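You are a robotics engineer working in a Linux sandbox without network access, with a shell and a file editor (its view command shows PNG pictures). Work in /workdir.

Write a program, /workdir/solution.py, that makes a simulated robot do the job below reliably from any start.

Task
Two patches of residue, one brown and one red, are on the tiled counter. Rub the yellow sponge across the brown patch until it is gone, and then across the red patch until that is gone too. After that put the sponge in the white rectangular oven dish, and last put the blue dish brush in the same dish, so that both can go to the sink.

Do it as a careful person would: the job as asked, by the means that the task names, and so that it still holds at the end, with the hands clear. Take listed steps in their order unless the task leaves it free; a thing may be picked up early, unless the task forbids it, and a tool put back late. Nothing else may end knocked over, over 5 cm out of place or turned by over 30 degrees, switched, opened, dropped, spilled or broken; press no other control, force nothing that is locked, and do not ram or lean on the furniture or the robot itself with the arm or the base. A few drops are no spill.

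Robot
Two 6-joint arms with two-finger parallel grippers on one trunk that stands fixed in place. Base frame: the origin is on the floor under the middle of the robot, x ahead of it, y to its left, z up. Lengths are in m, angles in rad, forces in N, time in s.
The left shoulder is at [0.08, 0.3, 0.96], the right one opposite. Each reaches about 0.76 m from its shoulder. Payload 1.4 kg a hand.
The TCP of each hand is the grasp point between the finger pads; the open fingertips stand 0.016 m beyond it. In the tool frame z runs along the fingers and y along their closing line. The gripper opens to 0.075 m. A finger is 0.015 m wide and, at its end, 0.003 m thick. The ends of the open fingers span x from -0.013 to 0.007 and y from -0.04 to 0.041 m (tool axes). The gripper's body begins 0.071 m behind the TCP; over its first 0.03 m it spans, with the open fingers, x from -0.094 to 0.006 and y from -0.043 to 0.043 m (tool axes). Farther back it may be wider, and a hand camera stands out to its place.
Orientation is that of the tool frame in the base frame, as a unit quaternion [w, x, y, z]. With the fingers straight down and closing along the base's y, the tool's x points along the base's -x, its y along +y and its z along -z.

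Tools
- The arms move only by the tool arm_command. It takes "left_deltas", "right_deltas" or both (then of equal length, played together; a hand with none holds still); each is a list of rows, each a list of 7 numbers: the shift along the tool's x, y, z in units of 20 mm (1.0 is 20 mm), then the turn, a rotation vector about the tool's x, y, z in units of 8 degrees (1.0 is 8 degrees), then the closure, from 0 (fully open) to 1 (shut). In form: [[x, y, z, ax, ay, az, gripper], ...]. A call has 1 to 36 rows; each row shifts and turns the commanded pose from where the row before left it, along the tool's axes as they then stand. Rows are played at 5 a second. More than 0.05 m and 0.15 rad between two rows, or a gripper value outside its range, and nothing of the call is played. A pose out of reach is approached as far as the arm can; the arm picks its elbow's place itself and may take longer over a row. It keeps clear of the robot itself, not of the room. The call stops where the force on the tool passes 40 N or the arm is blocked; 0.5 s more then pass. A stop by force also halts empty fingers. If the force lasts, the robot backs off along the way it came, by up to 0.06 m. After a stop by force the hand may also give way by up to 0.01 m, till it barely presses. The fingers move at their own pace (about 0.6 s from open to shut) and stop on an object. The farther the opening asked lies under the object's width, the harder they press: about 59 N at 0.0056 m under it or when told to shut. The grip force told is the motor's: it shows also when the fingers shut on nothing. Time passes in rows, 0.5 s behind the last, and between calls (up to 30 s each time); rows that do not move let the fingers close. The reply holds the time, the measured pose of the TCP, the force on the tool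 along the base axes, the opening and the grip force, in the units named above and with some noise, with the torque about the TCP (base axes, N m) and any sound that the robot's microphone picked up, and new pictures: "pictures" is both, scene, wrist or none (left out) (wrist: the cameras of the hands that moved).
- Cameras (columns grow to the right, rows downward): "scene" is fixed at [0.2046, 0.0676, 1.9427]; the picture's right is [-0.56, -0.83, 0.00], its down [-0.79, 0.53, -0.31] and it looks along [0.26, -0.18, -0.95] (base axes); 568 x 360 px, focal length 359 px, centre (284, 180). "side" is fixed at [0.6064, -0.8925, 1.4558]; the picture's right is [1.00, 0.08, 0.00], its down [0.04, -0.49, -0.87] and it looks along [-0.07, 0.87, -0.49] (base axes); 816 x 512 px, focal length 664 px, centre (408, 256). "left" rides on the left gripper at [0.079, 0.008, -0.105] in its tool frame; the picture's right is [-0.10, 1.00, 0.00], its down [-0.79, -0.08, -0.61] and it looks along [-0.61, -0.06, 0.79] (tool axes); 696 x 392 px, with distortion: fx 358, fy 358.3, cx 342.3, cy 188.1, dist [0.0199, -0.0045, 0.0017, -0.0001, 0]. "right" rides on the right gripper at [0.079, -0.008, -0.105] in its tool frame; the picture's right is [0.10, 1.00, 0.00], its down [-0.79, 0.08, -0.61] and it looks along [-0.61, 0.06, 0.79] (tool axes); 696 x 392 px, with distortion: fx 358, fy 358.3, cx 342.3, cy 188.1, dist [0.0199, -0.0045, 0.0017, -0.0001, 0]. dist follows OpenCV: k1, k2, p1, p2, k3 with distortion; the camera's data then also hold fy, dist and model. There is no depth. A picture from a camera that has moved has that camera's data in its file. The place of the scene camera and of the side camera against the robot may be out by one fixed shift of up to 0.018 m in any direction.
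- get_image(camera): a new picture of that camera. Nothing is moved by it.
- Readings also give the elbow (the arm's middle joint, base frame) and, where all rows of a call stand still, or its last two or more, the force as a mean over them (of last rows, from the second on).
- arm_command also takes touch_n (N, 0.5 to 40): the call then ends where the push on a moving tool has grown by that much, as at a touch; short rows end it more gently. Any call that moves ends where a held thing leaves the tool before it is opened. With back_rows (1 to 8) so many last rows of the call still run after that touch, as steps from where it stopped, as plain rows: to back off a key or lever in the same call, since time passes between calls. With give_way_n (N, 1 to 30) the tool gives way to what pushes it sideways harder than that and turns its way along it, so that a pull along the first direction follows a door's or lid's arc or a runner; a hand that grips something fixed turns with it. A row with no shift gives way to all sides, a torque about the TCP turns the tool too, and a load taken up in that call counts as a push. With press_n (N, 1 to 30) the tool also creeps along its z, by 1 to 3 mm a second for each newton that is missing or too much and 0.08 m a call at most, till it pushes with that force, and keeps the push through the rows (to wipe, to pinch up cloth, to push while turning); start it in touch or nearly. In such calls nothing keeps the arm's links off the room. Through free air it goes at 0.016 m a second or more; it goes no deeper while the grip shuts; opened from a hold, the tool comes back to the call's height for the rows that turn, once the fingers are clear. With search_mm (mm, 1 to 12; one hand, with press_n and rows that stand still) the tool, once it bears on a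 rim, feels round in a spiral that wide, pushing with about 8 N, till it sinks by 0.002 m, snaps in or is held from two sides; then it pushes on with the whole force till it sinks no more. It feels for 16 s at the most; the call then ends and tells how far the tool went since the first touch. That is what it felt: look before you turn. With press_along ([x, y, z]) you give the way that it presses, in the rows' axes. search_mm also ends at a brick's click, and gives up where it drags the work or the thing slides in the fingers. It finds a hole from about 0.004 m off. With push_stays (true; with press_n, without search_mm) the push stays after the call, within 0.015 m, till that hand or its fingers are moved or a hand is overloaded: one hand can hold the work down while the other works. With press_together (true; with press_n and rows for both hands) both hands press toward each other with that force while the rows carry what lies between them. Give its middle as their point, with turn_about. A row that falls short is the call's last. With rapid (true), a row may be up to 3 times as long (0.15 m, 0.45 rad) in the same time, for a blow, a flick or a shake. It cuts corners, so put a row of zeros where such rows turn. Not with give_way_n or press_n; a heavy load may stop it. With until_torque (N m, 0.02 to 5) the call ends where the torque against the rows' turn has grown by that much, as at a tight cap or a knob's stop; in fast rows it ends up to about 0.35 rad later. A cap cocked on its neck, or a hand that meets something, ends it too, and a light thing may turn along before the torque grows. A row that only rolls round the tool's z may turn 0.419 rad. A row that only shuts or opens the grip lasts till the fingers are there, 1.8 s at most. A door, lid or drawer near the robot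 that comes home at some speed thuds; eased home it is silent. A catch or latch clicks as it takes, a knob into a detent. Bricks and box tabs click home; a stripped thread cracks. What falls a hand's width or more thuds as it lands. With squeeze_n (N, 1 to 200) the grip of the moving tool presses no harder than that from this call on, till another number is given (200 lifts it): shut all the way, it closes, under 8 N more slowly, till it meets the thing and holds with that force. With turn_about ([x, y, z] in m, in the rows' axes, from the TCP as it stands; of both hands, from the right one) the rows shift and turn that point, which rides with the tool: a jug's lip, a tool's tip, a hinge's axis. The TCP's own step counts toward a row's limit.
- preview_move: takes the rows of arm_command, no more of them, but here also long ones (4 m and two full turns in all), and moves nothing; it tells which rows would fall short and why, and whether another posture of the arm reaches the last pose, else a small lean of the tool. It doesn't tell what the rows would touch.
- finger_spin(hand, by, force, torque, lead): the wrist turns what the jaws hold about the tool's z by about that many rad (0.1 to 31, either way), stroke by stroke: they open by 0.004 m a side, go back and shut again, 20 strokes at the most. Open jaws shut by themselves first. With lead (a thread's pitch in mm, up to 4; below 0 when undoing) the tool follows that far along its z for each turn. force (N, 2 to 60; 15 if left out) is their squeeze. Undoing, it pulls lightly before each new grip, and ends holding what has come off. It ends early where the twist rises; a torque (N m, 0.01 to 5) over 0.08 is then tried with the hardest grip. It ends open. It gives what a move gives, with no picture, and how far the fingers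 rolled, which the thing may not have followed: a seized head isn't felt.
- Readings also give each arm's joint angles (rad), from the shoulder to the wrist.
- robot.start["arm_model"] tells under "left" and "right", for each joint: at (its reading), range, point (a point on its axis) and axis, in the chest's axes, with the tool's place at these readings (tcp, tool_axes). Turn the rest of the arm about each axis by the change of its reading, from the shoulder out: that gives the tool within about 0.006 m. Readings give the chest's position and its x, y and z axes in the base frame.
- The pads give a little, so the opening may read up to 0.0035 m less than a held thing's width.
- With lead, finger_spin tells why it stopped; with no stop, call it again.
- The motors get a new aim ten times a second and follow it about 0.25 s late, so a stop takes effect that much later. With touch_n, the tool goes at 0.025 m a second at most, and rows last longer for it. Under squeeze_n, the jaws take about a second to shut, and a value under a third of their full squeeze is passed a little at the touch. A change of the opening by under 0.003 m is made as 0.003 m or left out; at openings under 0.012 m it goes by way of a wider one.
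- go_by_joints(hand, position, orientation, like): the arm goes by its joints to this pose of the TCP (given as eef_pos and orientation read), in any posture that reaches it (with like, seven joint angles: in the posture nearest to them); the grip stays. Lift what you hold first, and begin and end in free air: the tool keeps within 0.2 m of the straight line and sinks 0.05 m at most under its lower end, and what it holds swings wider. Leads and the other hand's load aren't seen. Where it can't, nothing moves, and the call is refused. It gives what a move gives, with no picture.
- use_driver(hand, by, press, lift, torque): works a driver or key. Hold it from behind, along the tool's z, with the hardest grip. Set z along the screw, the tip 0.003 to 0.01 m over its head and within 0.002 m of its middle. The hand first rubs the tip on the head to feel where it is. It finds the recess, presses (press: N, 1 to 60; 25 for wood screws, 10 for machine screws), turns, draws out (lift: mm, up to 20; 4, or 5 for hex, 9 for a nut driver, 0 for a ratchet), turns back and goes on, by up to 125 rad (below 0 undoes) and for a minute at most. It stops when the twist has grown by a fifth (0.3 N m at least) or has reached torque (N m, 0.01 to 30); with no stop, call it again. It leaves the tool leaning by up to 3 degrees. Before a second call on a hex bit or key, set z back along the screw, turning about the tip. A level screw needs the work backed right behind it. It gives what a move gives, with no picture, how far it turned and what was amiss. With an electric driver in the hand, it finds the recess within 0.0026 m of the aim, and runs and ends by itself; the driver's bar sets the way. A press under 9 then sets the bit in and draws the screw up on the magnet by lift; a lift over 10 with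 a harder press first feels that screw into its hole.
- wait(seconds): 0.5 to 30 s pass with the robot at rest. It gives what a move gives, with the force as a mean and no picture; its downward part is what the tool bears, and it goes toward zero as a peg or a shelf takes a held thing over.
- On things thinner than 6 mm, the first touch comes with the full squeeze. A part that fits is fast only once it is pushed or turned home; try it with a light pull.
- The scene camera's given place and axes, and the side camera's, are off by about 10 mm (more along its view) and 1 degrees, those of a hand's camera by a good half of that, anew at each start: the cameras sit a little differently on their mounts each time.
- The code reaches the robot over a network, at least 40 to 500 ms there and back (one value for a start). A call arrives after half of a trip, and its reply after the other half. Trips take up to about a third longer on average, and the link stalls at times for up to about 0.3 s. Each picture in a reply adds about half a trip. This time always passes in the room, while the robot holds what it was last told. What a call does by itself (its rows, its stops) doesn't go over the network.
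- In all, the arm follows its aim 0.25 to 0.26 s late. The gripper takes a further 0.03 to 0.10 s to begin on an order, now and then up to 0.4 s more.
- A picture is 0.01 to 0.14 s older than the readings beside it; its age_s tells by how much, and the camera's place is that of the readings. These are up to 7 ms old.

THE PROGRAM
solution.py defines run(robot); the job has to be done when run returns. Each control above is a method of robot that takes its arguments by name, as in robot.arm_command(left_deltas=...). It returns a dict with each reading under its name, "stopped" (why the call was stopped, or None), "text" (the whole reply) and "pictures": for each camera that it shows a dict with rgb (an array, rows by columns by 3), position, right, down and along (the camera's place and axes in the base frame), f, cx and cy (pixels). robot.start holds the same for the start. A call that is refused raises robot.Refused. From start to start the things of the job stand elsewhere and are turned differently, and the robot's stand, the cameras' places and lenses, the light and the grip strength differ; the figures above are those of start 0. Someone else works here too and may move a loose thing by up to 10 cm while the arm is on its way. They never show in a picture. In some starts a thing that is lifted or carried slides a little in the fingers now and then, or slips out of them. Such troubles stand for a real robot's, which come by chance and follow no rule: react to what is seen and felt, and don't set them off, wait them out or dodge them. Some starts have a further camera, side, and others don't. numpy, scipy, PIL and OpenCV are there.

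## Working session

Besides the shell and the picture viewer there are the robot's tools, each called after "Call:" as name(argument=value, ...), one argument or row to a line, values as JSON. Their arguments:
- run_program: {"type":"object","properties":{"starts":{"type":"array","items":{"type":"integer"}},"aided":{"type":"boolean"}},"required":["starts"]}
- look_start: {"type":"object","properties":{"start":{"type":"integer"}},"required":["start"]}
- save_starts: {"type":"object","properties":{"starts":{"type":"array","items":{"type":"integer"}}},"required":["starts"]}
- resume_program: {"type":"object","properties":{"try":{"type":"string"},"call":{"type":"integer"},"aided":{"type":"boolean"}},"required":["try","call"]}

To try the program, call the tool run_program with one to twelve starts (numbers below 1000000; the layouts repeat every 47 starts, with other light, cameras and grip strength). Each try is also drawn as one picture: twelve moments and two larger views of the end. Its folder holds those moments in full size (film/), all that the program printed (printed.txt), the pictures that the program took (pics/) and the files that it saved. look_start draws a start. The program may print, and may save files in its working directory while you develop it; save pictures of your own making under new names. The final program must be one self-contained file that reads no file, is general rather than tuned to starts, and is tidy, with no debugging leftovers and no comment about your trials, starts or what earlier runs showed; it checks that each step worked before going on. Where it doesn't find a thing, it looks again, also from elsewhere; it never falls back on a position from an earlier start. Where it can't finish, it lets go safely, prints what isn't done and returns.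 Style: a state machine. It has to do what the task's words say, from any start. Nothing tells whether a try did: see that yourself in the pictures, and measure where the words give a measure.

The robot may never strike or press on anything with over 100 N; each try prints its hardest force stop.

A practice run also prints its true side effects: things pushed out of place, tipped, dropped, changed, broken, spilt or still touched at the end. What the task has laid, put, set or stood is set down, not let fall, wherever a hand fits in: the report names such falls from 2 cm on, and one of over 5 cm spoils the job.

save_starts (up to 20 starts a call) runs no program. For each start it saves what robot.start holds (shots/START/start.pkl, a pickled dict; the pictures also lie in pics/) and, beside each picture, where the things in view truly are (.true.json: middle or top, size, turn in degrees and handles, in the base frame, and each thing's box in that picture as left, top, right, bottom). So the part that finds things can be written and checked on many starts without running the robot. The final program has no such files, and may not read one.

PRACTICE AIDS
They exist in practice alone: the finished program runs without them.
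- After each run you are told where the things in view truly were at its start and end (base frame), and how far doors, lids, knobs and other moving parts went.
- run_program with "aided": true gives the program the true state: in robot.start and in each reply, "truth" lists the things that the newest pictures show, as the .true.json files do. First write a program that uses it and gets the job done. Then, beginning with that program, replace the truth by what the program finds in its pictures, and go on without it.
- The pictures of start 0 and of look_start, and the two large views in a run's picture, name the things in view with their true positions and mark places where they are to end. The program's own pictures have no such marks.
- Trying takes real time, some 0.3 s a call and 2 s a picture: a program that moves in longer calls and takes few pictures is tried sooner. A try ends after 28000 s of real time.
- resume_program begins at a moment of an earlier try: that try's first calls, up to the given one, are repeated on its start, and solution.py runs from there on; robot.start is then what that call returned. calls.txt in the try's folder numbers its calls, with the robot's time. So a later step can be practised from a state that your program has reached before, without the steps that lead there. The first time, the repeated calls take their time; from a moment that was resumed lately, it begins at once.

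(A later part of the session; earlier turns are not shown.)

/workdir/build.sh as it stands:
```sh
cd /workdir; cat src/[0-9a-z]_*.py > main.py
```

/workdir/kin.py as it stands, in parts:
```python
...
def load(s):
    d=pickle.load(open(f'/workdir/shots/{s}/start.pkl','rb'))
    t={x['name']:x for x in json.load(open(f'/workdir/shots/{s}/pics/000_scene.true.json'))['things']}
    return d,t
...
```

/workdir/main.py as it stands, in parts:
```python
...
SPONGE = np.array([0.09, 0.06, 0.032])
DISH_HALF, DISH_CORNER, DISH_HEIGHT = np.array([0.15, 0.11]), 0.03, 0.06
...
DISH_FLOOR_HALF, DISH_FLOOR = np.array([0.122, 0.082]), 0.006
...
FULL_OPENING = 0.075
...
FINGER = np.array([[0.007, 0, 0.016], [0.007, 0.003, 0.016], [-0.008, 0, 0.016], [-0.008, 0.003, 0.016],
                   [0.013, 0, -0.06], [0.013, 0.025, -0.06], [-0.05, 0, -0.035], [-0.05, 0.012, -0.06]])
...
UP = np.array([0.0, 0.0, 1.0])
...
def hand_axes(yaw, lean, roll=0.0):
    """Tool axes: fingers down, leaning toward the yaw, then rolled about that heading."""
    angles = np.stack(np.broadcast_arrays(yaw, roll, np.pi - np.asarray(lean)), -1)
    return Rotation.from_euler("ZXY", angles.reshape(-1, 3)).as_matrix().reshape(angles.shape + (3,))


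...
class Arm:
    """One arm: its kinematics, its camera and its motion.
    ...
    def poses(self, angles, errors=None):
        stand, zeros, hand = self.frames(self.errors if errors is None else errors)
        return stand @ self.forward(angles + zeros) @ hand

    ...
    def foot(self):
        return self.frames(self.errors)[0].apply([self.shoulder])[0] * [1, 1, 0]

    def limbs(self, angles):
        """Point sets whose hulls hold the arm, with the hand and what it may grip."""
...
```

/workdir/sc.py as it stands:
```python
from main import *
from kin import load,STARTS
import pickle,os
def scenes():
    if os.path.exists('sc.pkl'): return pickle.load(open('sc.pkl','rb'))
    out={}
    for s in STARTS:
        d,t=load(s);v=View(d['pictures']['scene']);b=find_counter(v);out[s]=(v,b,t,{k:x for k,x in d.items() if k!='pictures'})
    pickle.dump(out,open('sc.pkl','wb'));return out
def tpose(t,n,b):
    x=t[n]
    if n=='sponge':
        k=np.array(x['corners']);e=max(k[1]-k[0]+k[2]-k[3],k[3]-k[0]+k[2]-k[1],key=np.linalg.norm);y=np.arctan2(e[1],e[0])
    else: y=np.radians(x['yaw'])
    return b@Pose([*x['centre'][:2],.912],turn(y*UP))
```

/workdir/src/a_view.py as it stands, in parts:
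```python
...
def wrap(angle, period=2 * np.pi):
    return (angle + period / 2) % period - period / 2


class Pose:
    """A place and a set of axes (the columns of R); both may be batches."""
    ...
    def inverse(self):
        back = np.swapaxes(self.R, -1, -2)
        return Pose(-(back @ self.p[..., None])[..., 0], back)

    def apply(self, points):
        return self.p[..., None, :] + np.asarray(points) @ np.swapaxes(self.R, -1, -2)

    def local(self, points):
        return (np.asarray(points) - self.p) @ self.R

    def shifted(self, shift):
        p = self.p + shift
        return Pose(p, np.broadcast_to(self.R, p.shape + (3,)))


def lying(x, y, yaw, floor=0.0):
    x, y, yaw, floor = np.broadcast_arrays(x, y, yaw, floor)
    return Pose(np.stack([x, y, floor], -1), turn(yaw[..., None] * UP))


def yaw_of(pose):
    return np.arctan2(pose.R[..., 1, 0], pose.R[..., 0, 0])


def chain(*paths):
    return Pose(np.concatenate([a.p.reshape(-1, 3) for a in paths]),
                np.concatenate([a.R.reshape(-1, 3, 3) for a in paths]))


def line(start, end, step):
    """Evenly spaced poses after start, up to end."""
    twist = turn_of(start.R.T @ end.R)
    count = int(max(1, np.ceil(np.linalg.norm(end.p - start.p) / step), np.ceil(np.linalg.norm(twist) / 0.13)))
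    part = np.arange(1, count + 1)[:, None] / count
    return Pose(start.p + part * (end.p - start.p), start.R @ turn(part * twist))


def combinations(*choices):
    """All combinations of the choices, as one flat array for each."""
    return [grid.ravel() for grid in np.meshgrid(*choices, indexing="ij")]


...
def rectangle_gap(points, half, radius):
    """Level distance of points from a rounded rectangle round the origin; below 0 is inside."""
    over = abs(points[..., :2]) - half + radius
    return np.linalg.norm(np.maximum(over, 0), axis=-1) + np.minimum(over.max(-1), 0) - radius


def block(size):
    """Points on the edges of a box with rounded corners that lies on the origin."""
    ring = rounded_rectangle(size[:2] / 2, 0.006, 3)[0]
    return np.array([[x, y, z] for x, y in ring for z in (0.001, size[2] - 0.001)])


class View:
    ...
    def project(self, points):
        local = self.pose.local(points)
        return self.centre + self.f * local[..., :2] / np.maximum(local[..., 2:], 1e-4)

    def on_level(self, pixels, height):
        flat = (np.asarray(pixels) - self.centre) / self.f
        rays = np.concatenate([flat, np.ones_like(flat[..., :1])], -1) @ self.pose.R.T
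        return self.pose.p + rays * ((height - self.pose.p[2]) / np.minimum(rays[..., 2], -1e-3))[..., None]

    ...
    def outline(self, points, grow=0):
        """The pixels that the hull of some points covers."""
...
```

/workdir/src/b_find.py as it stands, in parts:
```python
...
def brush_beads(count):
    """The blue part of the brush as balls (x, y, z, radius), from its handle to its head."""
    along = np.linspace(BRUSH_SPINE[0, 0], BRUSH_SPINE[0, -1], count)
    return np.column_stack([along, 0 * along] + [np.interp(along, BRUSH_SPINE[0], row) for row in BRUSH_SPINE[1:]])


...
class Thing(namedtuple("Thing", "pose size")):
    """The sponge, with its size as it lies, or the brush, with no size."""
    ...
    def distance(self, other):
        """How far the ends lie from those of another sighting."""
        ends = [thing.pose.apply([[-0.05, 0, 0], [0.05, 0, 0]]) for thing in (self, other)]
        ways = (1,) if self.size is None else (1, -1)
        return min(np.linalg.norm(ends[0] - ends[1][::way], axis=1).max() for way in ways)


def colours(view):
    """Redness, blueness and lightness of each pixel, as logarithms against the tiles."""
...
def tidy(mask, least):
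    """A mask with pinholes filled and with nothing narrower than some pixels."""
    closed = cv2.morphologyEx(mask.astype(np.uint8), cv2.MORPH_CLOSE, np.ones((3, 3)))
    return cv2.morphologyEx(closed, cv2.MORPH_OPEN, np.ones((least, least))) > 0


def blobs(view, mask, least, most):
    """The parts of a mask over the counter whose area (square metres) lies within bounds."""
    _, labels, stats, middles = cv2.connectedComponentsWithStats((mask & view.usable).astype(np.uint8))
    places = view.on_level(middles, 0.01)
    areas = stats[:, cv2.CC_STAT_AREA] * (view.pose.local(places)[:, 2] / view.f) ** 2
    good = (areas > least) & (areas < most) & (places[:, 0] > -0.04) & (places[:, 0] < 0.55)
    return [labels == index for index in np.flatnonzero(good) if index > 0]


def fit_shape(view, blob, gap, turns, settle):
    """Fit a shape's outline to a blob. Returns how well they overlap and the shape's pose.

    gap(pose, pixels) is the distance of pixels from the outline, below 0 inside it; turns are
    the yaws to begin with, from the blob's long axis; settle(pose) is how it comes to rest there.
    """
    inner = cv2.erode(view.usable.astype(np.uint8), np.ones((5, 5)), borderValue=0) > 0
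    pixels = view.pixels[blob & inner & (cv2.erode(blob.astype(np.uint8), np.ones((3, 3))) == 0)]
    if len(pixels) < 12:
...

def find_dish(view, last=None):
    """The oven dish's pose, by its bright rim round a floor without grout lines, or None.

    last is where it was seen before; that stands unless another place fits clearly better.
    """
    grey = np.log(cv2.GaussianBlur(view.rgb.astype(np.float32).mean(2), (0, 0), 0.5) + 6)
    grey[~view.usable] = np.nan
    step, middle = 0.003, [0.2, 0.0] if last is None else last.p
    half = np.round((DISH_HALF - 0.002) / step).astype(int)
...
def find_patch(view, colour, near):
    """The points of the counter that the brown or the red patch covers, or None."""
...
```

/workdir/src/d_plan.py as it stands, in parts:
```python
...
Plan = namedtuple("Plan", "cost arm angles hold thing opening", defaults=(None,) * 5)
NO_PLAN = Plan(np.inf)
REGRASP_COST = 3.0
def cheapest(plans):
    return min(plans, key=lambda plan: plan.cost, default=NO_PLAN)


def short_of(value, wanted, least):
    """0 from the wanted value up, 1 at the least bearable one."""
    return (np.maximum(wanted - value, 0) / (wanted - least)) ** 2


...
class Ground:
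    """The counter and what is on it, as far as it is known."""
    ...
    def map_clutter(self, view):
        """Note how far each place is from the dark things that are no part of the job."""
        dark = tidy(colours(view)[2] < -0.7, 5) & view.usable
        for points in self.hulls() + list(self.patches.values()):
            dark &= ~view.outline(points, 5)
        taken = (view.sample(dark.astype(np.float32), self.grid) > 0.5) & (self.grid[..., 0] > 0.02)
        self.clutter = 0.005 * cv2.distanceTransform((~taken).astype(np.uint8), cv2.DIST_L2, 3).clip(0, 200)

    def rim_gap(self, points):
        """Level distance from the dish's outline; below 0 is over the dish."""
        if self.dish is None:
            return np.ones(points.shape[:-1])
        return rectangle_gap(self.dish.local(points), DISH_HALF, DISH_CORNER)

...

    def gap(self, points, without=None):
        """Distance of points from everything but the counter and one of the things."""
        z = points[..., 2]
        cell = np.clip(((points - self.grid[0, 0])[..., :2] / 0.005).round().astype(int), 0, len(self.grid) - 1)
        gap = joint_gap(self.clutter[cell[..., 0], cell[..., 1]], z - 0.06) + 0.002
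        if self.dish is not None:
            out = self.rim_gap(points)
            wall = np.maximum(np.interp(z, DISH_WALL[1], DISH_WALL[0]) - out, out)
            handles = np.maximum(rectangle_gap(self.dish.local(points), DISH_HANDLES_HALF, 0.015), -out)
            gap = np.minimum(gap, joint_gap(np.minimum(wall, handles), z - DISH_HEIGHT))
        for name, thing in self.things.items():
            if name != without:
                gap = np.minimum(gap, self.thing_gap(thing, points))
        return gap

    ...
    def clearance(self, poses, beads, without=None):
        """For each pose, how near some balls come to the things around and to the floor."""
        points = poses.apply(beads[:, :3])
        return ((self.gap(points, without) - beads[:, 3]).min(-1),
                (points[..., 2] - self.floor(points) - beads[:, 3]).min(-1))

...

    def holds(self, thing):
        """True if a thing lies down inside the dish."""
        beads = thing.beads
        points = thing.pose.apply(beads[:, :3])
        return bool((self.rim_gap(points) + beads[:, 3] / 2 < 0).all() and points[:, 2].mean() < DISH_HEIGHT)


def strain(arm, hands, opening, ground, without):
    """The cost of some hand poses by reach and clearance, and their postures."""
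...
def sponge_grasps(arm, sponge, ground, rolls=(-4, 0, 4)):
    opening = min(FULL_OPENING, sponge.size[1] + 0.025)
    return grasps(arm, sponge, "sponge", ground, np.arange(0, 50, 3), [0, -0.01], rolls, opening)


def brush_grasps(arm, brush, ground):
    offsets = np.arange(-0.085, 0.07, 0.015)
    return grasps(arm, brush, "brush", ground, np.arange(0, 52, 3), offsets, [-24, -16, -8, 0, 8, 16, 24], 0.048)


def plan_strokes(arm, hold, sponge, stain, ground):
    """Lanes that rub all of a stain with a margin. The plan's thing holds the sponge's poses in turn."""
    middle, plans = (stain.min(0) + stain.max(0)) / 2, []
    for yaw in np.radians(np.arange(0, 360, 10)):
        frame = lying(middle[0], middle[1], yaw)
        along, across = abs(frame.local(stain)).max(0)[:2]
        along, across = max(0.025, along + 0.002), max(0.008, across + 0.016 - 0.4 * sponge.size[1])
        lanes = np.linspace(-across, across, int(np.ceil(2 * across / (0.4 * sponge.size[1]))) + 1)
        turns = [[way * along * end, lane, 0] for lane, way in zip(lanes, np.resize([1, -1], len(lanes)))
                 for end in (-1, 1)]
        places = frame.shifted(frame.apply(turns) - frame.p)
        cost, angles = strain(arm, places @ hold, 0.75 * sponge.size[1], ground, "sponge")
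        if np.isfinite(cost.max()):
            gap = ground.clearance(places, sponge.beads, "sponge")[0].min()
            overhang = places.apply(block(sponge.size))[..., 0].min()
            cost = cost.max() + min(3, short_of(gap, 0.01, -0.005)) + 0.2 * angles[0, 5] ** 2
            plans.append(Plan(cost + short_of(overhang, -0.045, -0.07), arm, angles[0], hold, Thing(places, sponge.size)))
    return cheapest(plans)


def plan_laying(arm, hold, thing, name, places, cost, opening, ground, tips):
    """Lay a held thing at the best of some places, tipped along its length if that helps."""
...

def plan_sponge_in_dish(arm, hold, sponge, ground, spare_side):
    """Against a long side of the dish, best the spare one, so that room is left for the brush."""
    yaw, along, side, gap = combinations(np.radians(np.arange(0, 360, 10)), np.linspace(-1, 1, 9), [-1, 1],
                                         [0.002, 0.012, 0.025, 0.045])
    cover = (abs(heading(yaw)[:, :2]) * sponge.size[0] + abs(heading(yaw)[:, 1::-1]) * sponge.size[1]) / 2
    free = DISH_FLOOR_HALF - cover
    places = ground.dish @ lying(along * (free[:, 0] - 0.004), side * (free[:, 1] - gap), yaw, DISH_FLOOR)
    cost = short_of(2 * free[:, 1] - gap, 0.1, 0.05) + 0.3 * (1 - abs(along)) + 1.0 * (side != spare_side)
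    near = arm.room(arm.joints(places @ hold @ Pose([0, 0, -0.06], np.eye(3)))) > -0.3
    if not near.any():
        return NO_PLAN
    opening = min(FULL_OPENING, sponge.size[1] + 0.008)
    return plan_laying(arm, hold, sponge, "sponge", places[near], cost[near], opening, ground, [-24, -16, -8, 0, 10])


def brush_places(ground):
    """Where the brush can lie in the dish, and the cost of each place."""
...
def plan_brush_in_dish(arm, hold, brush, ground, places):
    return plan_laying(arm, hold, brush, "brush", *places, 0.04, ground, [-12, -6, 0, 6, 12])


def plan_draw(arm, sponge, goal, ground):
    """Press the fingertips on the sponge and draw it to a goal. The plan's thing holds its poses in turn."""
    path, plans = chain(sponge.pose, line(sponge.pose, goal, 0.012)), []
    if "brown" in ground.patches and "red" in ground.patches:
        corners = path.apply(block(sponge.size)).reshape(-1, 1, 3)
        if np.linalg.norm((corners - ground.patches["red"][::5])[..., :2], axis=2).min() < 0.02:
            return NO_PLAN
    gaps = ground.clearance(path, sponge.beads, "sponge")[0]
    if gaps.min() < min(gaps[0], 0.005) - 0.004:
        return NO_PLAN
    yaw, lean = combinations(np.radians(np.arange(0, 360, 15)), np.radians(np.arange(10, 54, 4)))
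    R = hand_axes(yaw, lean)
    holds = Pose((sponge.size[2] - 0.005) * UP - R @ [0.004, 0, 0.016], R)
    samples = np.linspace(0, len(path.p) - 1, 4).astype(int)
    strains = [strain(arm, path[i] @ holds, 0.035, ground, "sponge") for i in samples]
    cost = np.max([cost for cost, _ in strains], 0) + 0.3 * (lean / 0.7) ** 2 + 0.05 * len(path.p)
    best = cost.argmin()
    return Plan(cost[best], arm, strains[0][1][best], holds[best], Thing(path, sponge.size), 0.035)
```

```bash
cd /workdir && python3 - <<'E'
s=open('src/b_find.py').read()
a=s.index('def fit_shape');b=s.index('def find_dish')
s=s[:a]+'''def fit_shape(view, mask, blob, gap, ground, settle, like):
    """Fit a shape's outline to one blob of a mask. Returns how well they overlap and the shape's pose.

    gap(pose, pixels) is the distance of pixels from the outline, below 0 inside it.
    settle(pose) is how the shape comes to rest at a level pose; like is a pose to begin with.
    """
    points = view.on_level(view.pixels[blob], 0.02)
    usable = view.usable & (mask | ~ground.walls_before(view, points.mean(0)))
    inner = cv2.erode(usable.astype(np.uint8), np.ones((5, 5)), borderValue=0) > 0
    pixels = view.pixels[blob & inner & (cv2.erode(blob.astype(np.uint8), np.ones((3, 3))) == 0)]
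    if len(pixels) < 12:
        return 0.0, None
    pixels = pixels[::max(1, len(pixels) // 150)]
    low, high = pixels.min(0).astype(int), pixels.max(0).astype(int)
    pad, stride = 2 * (high - low).max(), max(1, (high - low).max() // 40)
    window = tuple(slice(max(0, low[i] - pad), high[i] + pad, stride) for i in (1, 0))
    around, coloured, seen = (image[window][usable[window]] for image in (view.pixels, mask, blob))

    def fit(place):
        rest = lying(0, 0, 0) if like is None else lying(*place).inverse() @ like
        for _ in range(3):
            place = least_squares(lambda a: gap(lying(*a) @ rest, pixels) + 0.5, place, loss="soft_l1",
                                  x_scale=[0.01, 0.01, 0.2], max_nfev=25).x
            before, rest = rest, lying(*place).inverse() @ settle(lying(*place))
            if np.linalg.norm(rest.p - before.p) < 0.002:
                break
        pose = lying(*place) @ rest
        drawn = gap(pose, around) < 0
        return (drawn & coloured).sum() / max(1, (drawn | seen).sum()), pose

    if like is not None:
        return fit([*like.p[:2], yaw_of(like)])
    x, y = np.linalg.eigh(np.cov(points[:, :2].T))[1][:, 1]
    fits = (fit([*points.mean(0)[:2], np.arctan2(y, x) + extra]) for extra in np.radians([0, 60, 120, 180]))
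    return max(fits, key=lambda found: found[0])


def find_sponge(view, ground, like=None):
    """The sponge, lying flat or on its side, or None. like is a sighting to refine."""
    red, blue, _ = colours(view)
    on_trim = view.on_level(view.pixels, 0.0)[..., 0] < 0.005
    mask = tidy((-(red + blue) / 2 > np.where(on_trim, 0.2, 0.12)) & (red < 0.02 - 0.35 * blue), 5)
    yellow = (blue < -0.36) & (red > -0.08)

    def gap_of(corners):
        def gap(pose, pixels):
            spots = view.project(pose.apply(corners))
            hull = spots[cv2.convexHull(spots.astype(np.float32), returnPoints=False).ravel()]
            along = np.roll(hull, -1, 0) - hull
            normals = along[:, ::-1] * [1, -1] / (np.linalg.norm(along, axis=1)[:, None] + 1e-9)
            return (pixels @ normals.T - (hull * normals).sum(1)).max(1)
        return gap

    best = (0.7, None)
    for blob in blobs(view, mask, 0.0012, 0.012, like):
        sizes = [SPONGE, SPONGE[[0, 2, 1]]][:1 + (yellow[blob].mean() > 0.25)] if like is None else [like.size]
        for size, odds in zip(sizes, (1.0, 0.95)):
            overlap, pose = fit_shape(view, mask, blob, gap_of(block(size)), ground, ground.under, like and like.pose)
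            if overlap * odds > best[0]:
                best = (overlap * odds, Thing(pose, size))
    return best[1]


def find_brush(view, ground, like=None):
    """The brush, with x from its handle to its head, or None. like is a sighting to refine."""
    red, blue, _ = colours(view)
    mask = tidy((blue - red > 0.38) & (blue > 0.2), 1)
    beads, shape = brush_beads(45), Thing(None, None).beads

    def gap(pose, pixels):
        middles = pose.apply(beads[:, :3])
        radii = beads[:, 3] * view.f / np.maximum(view.pose.local(middles)[:, 2], 0.02)
        return (np.linalg.norm(pixels[:, None] - view.project(middles), axis=2) - radii).min(1)

    def settle(flat):
        return ground.rest(chain(flat), shape)[0]

    best = (0.55, None)
    for blob in blobs(view, mask, 0.0008, 0.011, like):
        overlap, pose = fit_shape(view, mask, blob, gap, ground, settle, like and like.pose)
        if overlap > best[0]:
            best = (overlap, Thing(pose, None))
    return best[1]


'''+s[b:]
s=s.replace('''def blobs(view, mask, least, most):
    """The parts of a mask over the counter whose area (square metres) lies within bounds."""''','''def blobs(view, mask, least, most, near=None):
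    """The parts of a mask over the counter, or near a thing, whose area (square metres) lies within bounds."""''')
s=s.replace('''    return [labels == index for index''','''    if near is not None:
        good &= np.linalg.norm(places - near.pose.p, axis=1) < 0.13
    return [labels == index for index''')
open('src/b_find.py','w').write(s)

s=open('src/d_plan.py').read()
s=s.replace('''    def gap(self, points, without=None):''','''    def walls_before(self, view, place):
        """The pixels in which a wall of the dish may hide a thing that lies at a place."""
        at_rim, at_floor = (self.rim_gap(view.on_level(view.pixels, level)) for level in (DISH_HEIGHT, 0.0))
        return (at_rim > -0.008) & (at_floor < 0) if self.rim_gap(place) < 0 else (at_rim < 0.004) & (at_floor > 0)

    def gap(self, points, without=None):''')
s=s.replace("across + 0.016 - 0.4","across + 0.02 - 0.4")
s=s.replace('''            overhang = places.apply(block(sponge.size))[..., 0].min()
            cost = cost.max() + min(3, short_of(gap, 0.01, -0.005)) + 0.2 * angles[0, 5] ** 2
            plans.append(Plan(cost + short_of(overhang, -0.045, -0.07), arm, angles[0], hold, Thing(places, sponge.size)))
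''','''            depth = np.ptp(places.apply(block(sponge.size))[..., 0])
            cost = cost.max() + min(3, short_of(gap, 0.01, -0.005)) + 0.2 * angles[0, 5] ** 2 + (depth / 0.25) ** 4
            plans.append(Plan(cost, arm, angles[0], hold, Thing(places, sponge.size)))
''')
s=s.replace('''def plan_sponge_in_dish(arm, hold, sponge, ground, spare_side):
    """Against a long side of the dish, best the spare one, so that room is left for the brush."""''','''def plan_sponge_in_dish(arm, hold, sponge, ground):
    """Against a long side of the dish, best the one away from the brush, so that room is left for that."""
    brush_side = np.sign(ground.dish.local(ground.things["brush"].pose.p)[1])''')
s=s.replace("1.0 * (side != spare_side)","1.0 * (side == brush_side)")
s+='''def plan_next(arm, hold, sponge, task, ground):
    """A plan for one task of the held sponge: a patch's colour or "dish"."""
    if task == "dish":
        return plan_sponge_in_dish(arm, hold, sponge, ground)
    return plan_strokes(arm, hold, sponge, ground.patches[task], ground)


def outlook(arm, hold, sponge, tasks, ground):
    """What the sponge's tasks will cost with a hold; those that it can't do need a new grasp."""
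    costs = [plan_next(arm, hold, sponge, task, ground).cost for task in tasks]
    return min(costs[0], 3 * REGRASP_COST) + sum(min(cost, REGRASP_COST) for cost in costs[1:])


def choose_sponge_grasp(arms, sponge, tasks, ground):
    best, outlooks = NO_PLAN, {}
    for arm in arms:
        for plan in sponge_grasps(arm, sponge, ground):
            if plan.cost < best.cost:
                kind = (arm.side, round(plan.hold.R[0, 2], 3), round(plan.hold.p[0], 2))
                if kind not in outlooks:
                    outlooks[kind] = outlook(arm, plan.hold, plan.thing, tasks, ground)
                best = cheapest([best, plan._replace(cost=plan.cost + outlooks[kind])])
    return best


def choose_brush_grasp(arms, brush, ground):
    best, places = NO_PLAN, brush_places(ground)
    for arm in arms:
        for plan in brush_grasps(arm, brush, ground)[:250]:
            if plan.cost < best.cost:
                laying = plan_brush_in_dish(arm, plan.hold, brush, ground, places)
                best = cheapest([best, plan._replace(cost=plan.cost + laying.cost)])
    return best


def sponge_spots(arms, sponge, tasks, ground):
    """Free places on the front row of tiles, and what the sponge's tasks will cost from each."""
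    x, y, yaw = combinations(np.arange(0.05, 0.15, 0.03), sponge.pose.p[1] + np.arange(-0.24, 0.25, 0.03),
                             np.radians(np.arange(0, 180, 12)))
    spots = lying(x, y, yaw)
    spots = spots[(ground.clearance(spots, sponge.beads, "sponge")[0] > 0.02) & (ground.rim_gap(spots.p) > 0)
                  & ground.spares_red(spots, sponge)]
    both_ways, cost = chain(spots, spots @ lying(0, 0, np.pi)), np.full(len(spots.p), np.inf)
    for arm in arms:
        for lean in np.radians(np.arange(12, 49, 6)):
            R = hand_axes(0.0, lean)
            hold = Pose((0.005 - (R @ FINGER[0])[2]) * UP, R)
            effort = strain(arm, both_ways @ hold, FULL_OPENING, ground, "sponge")[0].reshape(2, -1).min(0)
            if np.isfinite(effort).any():
                cost = np.minimum(cost, effort + 0.5 * (lean / 0.7) ** 2 + outlook(arm, hold, sponge, tasks, ground))
    return both_ways, np.tile(cost, 2)


def choose_draw(arms, sponge, tasks, ground):
    spots, cost = sponge_spots(arms, sponge, tasks, ground)
    way = np.linalg.norm(spots.p - sponge.pose.p, axis=1) / 0.1 + 0.4 * abs(wrap(yaw_of(spots) - yaw_of(sponge.pose)))
    plans = [(plan_draw(arm, sponge, spots[i], ground), cost[i] + way[i])
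             for i in np.argsort(cost + way)[:40] if np.isfinite(cost[i]) for arm in arms]
    return cheapest(plan._replace(cost=plan.cost + after) for plan, after in plans)


'''
s=s.replace('''    if "brown" in ground.patches and "red" in ground.patches:
        corners = path.apply(block(sponge.size)).reshape(-1, 1, 3)
        if np.linalg.norm((corners - ground.patches["red"][::5])[..., :2], axis=2).min() < 0.02:
            return NO_PLAN
    gaps = ground.clearance(path, sponge.beads, "sponge")[0]
    if gaps.min() < min(gaps[0], 0.005) - 0.004:
''','''    gaps = ground.clearance(path, sponge.beads, "sponge")[0]
    if gaps.min() < min(gaps[0], 0.005) - 0.004 or not ground.spares_red(path, sponge).all():
''')
s=s.replace("path, plans = chain(sponge.pose, line(sponge.pose, goal, 0.012)), []","path = chain(sponge.pose, line(sponge.pose, goal, 0.012))")
s=s.replace(" + 0.05 * len(path.p)","")
s=s.replace('''    def holds(self, thing):''','''    def spares_red(self, poses, sponge):
        """For each pose, whether the sponge keeps off the red patch while the brown one is still there."""
        if "brown" not in self.patches:
            return np.ones(len(poses.p), bool)
        return rectangle_gap(poses.inverse().apply(self.patches["red"][::5]), sponge.size[:2] / 2, 0.005).min(1) > 0.025

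    def holds(self, thing):''')
open('src/d_plan.py','w').write(s)
E
sh build.sh
cat > t19.py <<'E'
from sc import *
import time,sys
np.set_printoptions(precision=0,suppress=True,linewidth=200)
S=scenes()
def world(s):
    v,b,t,d=S[s];dd,_=load(s)
    class Rb: start=dd
    v.pixels=np.moveaxis(np.indices(v.usable.shape)[::-1],0,-1).astype(float)
    arms=[Arm(Rb,h,b) for h in('left','right')]
    v.usable[:]=True
    for a in arms:
        for l in a.limbs(a.angles): v.usable&=~v.outline(l,2)
    g=Ground();g.dish=find_dish(v)
    sp=find_sponge(v,g);T=tpose(t,'sponge',b);off=sp.pose.p-T.p;off[2]=0
    TD=tpose(t,'oven dish',b).shifted(off);TD.p[2]=0
    note=''
    if g.dish is None or np.linalg.norm(g.dish.p-TD.p)>.02: note+='DISH ';g.dish=TD
    g.things['sponge']=sp;br=find_brush(v,g);TB=tpose(t,'dish brush',b).shifted(off);TB.p[2]=0
    if br is None or br.distance(Thing(TB,None))>.02: note+='BRUSH ';br=Thing(TB,None)
    g.things['brush']=br
    v.usable[:]=True
    g.patches={c:find_patch(v,c,sp.pose.p) for c in('brown','red')}
    for a in arms:
        for l in a.limbs(a.angles): v.usable&=~v.outline(l,2)
    g.map_clutter(v)
    return g,[a for a in arms if a.foot[0]>-.55],note
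def desc(p): 
    if p.arm is None: return 'NONE'
    return '%s %.1f l%.0f r%.0f o%.0f'%(p.arm.side[0],p.cost,np.degrees(np.arctan2(np.hypot(*p.hold.R[[0],2]) if 0 else abs(p.hold.R[0,2]),-p.hold.R[2,2])),np.degrees(np.arcsin(p.hold.R[2,1])),p.hold.p[0]*1000)
def sim(g,arms):
    tasks=['brown','red','dish'];o='';held=None
    for it in range(12):
        sp=g.things['sponge']
        if not tasks: break
        if held is None:
            p=choose_sponge_grasp(arms,sp,tasks,g);o+=' G['+desc(p)+']'
            if p.cost>4:
                dr=choose_draw(arms,sp,tasks,g)
                if dr.cost+.5<p.cost: o+=' DRAW[%s]'%desc(dr);g.things['sponge']=Thing(dr.thing.pose[-1],sp.size);continue
            if p.arm is None: return o+' FAIL'
            held=p;continue
        p=plan_next(held.arm,held.hold,sp,tasks[0],g);o+=' %s %.1f'%(tasks[0],p.cost)
        if p.cost>2.5:
            here=Thing(lying(*g.last,0),sp.size) if hasattr(g,'last') else sp
            spots,c=sponge_spots(arms,here,tasks,g);q=plan_laying(held.arm,held.hold,sp,'sponge',spots,c,.07,g,[0,-8])
            if q.cost+1.5<p.cost: o+=' ASIDE %.1f'%q.cost;g.things['sponge']=Thing(lying(*q.thing.pose.p[:2],yaw_of(q.thing.pose)),sp.size);held=None;continue
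        if p.arm is None or not np.isfinite(p.cost): return o+' FAIL'
        t=tasks.pop(0)
        if t=='dish': g.things['sponge']=Thing(lying(*p.thing.pose.p[:2],yaw_of(p.thing.pose),DISH_FLOOR),sp.size);o+=str(g.dish.local(p.thing.pose.p)*1000)
        else: g.last=g.patches.pop(t).mean(0)[:2]
    p=choose_brush_grasp(arms,g.things['brush'],g);o+=' B['+desc(p)+']'
    if p.arm: q=plan_brush_in_dish(p.arm,p.hold,p.thing,g,brush_places(g));o+=' %.1f%s'%(q.cost,g.dish.local(q.thing.pose.p)*1000)
    return o
if __name__=='__main__':
  for s in map(int,sys.argv[1:]):
    t0=time.time();g,arms,note=world(s);print(s,note,sim(g,arms),'%.0fs'%(time.time()-t0),flush=True)
E
export OMP_NUM_THREADS=1 OPENBLAS_NUM_THREADS=1; (timeout 550 python3 t19.py $(seq 0 23) > o1.txt 2>&1 &) ; timeout 550 python3 t19.py $(seq 24 46) > o2.txt 2>&1; sleep 5; cat o1.txt o2.txt
```

```text
0   G[l 3.1 l45 r0 o-7] brown 0.3 red 0.1 dish 2.1[-60.  20.  10.] B[r 0.9 l39 r0 o20] 0.2[ -0. -30.   6.] 5s
1   G[l 1.4 l36 r0 o-6] brown 0.3 red 0.2 dish 0.6[-68.  33.  10.] B[r 1.5 l33 r0 o50] 0.1[  0. -30.   6.] 4s
2   G[l 5.0 l33 r-4 o-5] DRAW[l 2.0 l34 r0 o6] G[l 1.3 l36 r0 o-6] brown 0.5 red 0.1 dish 0.3[-73.  40.  10.] B[r 1.0 l30 r0 o35] 0.1[  0. -20.   6.] 5s
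3   G[l 1.2 l36 r0 o-6] brown 0.3 red 0.1 dish 0.5[-68.  33.  10.] B[r 1.5 l33 r0 o50] 0.1[  0. -30.   6.] 4s
4   G[r 5.8 l42 r-4 o-7] DRAW[l 1.5 l22 r0 o3] G[l 0.8 l36 r0 o-6] brown 0.3 red 0.1 dish 0.0[-73.  40.   6.] B[r 0.2 l21 r0 o-10] 0.0[ -0. -20.   6.] 5s
5   G[l 4.0 l45 r0 o-7] brown 0.3 red 0.1 dish 3.5 ASIDE 0.4 G[r 0.4 l33 r0 o-5] dish 0.0[-73.  40.   6.] B[r 1.3 l30 r8 o-10] 0.3[ -0. -50.   6.] 4s
6   G[r 1.4 l27 r0 o-15] brown 0.3 red 0.2 dish 0.0[-73.  40.   6.] B[r 0.0 l12 r0 o-10] 0.0[0. 0. 6.] 5s
7   G[l 0.8 l36 r0 o-6] brown 0.3 red 0.1 dish 0.0[-73.  40.   6.] B[r 0.7 l39 r0 o5] 0.2[10.  0.  6.] 3s
8   G[NONE] DRAW[l 2.1 l21 r0 o-3] G[l 1.6 l39 r0 o-6] brown 0.2 red 0.1 dish 0.8[-73.  40.  10.] B[r 1.1 l39 r0 o-55] 0.1[-10. -10.   6.] 4s
9   G[l 4.9 l36 r-4 o-16] DRAW[l 2.4 l41 r0 o7] G[l 1.2 l36 r0 o-6] brown 0.3 red 0.2 dish 0.4[-73.  40.  10.] B[r 1.1 l27 r0 o35] 0.0[ -0. -20.   6.] 6s
10   G[l 3.7 l30 r0 o-5] brown 0.3 red 0.1 dish 5.1 ASIDE 0.5 G[r 0.5 l39 r0 o-6] dish 0.0[-73.  40.   6.] B[r 1.5 l36 r0 o50] 0.1[  0. -20.   6.] 6s
11   G[NONE] DRAW[l 1.4 l19 r0 o2] G[l 0.9 l39 r0 o-6] brown 0.3 red 0.1 dish 0.0[-73.  40.   6.] B[r 0.4 l24 r0 o-40] 0.0[ -0. -20.   6.] 4s
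12   G[l 1.6 l45 r0 o-7] brown 0.4 red 0.1 dish 0.3[-73.  40.   6.] B[r 0.4 l24 r0 o-40] 0.0[  0. -30.   6.] 3s
13   G[NONE] DRAW[l 1.6 l21 r0 o3] G[l 0.8 l36 r0 o-6] brown 0.3 red 0.1 dish 0.0[-73.  40.   6.] B[r 0.2 l24 r-0 o-10] 0.1[  0. -20.   6.] 4s
14   G[r 0.9 l33 r0 o-5] brown 0.3 red 0.2 dish 0.0[-73.  40.   6.] B[r 0.0 l12 r0 o-10] 0.0[0. 0. 6.] 5s
15   G[l 3.8 l36 r0 o-6] brown 0.3 red 0.1 dish 9.1 ASIDE 0.4 G[r 0.3 l30 r0 o-5] dish 0.0[-73.  40.   6.] B[r 2.7 l31 r-16 o-40] 0.2[-10. -10.   6.] 4s
16   G[l 1.6 l39 r0 o-6] brown 0.3 red 0.1 dish 0.8[-68.  33.  10.] B[r 1.1 l30 r0 o35] 0.2[  0. -30.   6.] 3s
17   G[NONE] DRAW[l 3.3 l27 r0 o4] G[l 2.5 l42 r0 o-7] brown 0.3 red 0.1 dish 1.6[-73.  40.  10.] B[r 1.8 l45 r0 o50] 0.2[  0. -20.   6.] 4s
18   G[l 2.4 l45 r4 o-7] brown 0.3 red 0.1 dish 0.1[-73.  40.   6.] B[r 0.4 l30 r0 o-10] 0.0[  0. -20.   6.] 3s
19   G[l 3.9 l39 r0 o-6] brown 0.3 red 0.1 dish inf ASIDE 0.4 G[r 0.4 l33 r0 o-5] dish 0.0[-73.  40.   6.] B[r 0.9 l30 r0 o-55] 0.0[  0. -20.   6.] 4s
20   G[l 2.4 l48 r0 o-7] brown 0.3 red 0.2 dish 1.1[-68.  33.   6.] B[r 0.7 l39 r0 o20] 0.0[  0. -10.   6.] 3s
21   G[NONE] DRAW[l 4.8 l21 r0 o3] G[l 4.1 l42 r0 o-7] brown 0.2 red 0.3 dish inf ASIDE 0.7 G[r 0.6 l33 r0 o-5] dish 0.3[-73.  40.  10.] B[r 4.4 l48 r0 o35] 1.3[-10. -40.   8.] 5s
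22   G[l 3.2 l48 r0 o-7] brown 0.3 red 0.2 dish 1.9[-65.  26.   6.] B[r 1.3 l30 r0 o35] 0.5[ -0. -50.   6.] 4s
23   G[l 1.6 l45 r0 o-7] brown 0.3 red 0.1 dish 0.5[-68.  33.   6.] B[r 1.1 l27 r0 o35] 0.2[  0. -30.   6.] 3s
24   G[l 4.0 l39 r0 o-6] brown 0.3 red 0.1 dish 4.2 ASIDE 0.3 G[r 0.3 l30 r0 o-5] dish 0.0[-73.  40.   6.] B[r 2.5 l28 r16 o-10] 0.2[ -0. -40.   6.] 4s
25   G[l 8.5 l45 r-4 o-17] DRAW[l 2.2 l32 r-0 o5] G[l 1.4 l39 r0 o-6] brown 0.2 red 0.1 dish 0.6[-73.  40.  10.] B[r 1.6 l39 r0 o50] 0.2[  0. -20.   6.] 4s
26   G[l 0.8 l36 r0 o-6] brown 0.3 red 0.1 dish 0.0[-73.  40.   6.] B[r 0.3 l24 r0 o-10] 0.0[ -0. -30.   6.] 4s
27   G[l 1.1 l36 r0 o-6] brown 0.3 red 0.1 dish 0.3[-73.  40.  10.] B[r 0.5 l27 r0 o20] 0.0[ -0. -20.   6.] 3s
28   G[NONE] DRAW[l 4.4 l19 r0 o3] G[l 3.7 l33 r0 o-5] brown 0.3 red 0.1 dish 4.4 ASIDE 0.3 G[r 0.3 l30 r0 o-5] dish 0.0[-73.  40.   6.] B[r 1.3 l30 r0 o50] 0.0[  0. -10.   6.] 5s
29   G[l 1.1 l27 r0 o-5] brown 0.2 red 0.6 dish 0.0[-73.  40.   6.] B[r 1.0 l30 r0 o35] 0.1[ -0. -20.   6.] 4s
30   G[NONE] DRAW[l 2.2 l13 r0 o-2] G[l 1.4 l45 r0 o-7] brown 0.2 red 0.1 dish 0.5[-68.  33.   6.] B[r 1.7 l36 r0 o50] 0.3[  0. -30.   6.] 5s
31   G[l 1.6 l39 r0 o-6] brown 0.2 red 0.1 dish 0.8[-68.  33.  10.] B[r 1.2 l27 r0 o35] 0.4[ -0. -40.   6.] 3s
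32   G[NONE] DRAW[l 2.0 l21 r0 o3] G[l 1.3 l42 r0 o-7] brown 0.3 red 0.1 dish 0.3[-68.  33.   6.] B[r 0.3 l24 r0 o-10] 0.1[  0. -40.   6.] 4s
33   G[NONE] DRAW[l 2.4 l32 r0 o5] G[l 1.6 l39 r0 o-6] brown 0.3 red 0.2 dish 0.6[-73.  40.  10.] B[r 0.7 l27 r0 o20] 0.2[  0. -30.   6.] 5s
34   G[NONE] DRAW[l 2.3 l24 r0 o4] G[l 1.5 l45 r0 o-7] brown 0.2 red 0.1 dish 0.6[-68.  33.   6.] B[r 0.5 l24 r0 o-40] 0.0[ -0. -30.   6.] 4s
35   G[l 4.5 l48 r4 o-7] brown 0.3 red 0.1 dish 2.9 ASIDE 0.3 G[r 0.3 l27 r0 o-5] dish 0.0[-73.  40.   6.] B[r 0.6 l27 r0 o20] 0.0[  0. -20.   6.] 5s
36   G[l 1.0 l36 r0 o-6] brown 0.3 red 0.1 dish 0.3[-73.  40.  10.] B[r 0.9 l30 r0 o-55] 0.0[  0. -20.   6.] 3s
37   G[l 2.3 l45 r0 o-7] brown 0.3 red 0.1 dish 1.3[-65.  26.   6.] B[r 0.5 l30 r0 o5] 0.2[  0. -40.   6.] 3s
38   G[l 1.6 l33 r-4 o-5] brown 0.2 red 0.1 dish 0.1[-68.  43.   6.] B[r 0.8 l39 r0 o20] 0.0[ -0. -20.   6.] 3s
39 BRUSH   G[l 1.3 l36 r0 o-6] brown 0.3 red 0.1 dish 0.5[-68.  33.  10.] B[r 0.3 l24 r0 o-25] 0.1[  0. -40.   6.] 3s
40   G[l 3.0 l42 r0 o-7] brown 0.3 red 0.1 dish 2.1[-68.  33.  10.] B[r 1.5 l33 r0 o50] 0.1[ -0. -30.   6.] 4s
41   G[l 0.9 l39 r0 o-6] brown 0.3 red 0.1 dish 0.0[-73.  40.   6.] B[r 0.1 l18 r0 o-10] 0.0[  0. -30.   6.] 4s
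42   G[NONE] DRAW[l 4.6 l7 r0 o1] G[l 3.9 l36 r0 o-6] brown 0.3 red inf ASIDE 8.6 G[l 8.4 l18 r0 o-3] red 5.9 dish 2.4[-73.  40.  19.] B[r 1.9 l24 r-8 o-40] 0.3[-20. -10.   6.] 10s
43   G[l 1.3 l36 r0 o-6] brown 0.3 red 0.1 dish 0.6[-68.  33.  10.] B[r 0.2 l21 r0 o-10] 0.0[  0. -20.   6.] 4s
44   G[r 2.2 l27 r-4 o-5] brown 0.3 red 0.4 dish 0.1[-73.  40.   6.] B[r 0.0 l6 r0 o-10] 0.0[0. 0. 6.] 5s
45   G[l 4.6 l48 r4 o-7] brown 0.2 red 0.1 dish 3.0[-49.  26.  10.] B[r 2.1 l39 r0 o65] 0.1[ -0. -30.   6.] 3s
46 DISH BRUSH   G[r 1.5 l39 r0 o-6] brown 0.2 red 0.2 dish 0.0[-73.  40.   6.] B[r 0.1 l18 r0 o-10] 0.0[ -0. -10.   6.] 5s
```

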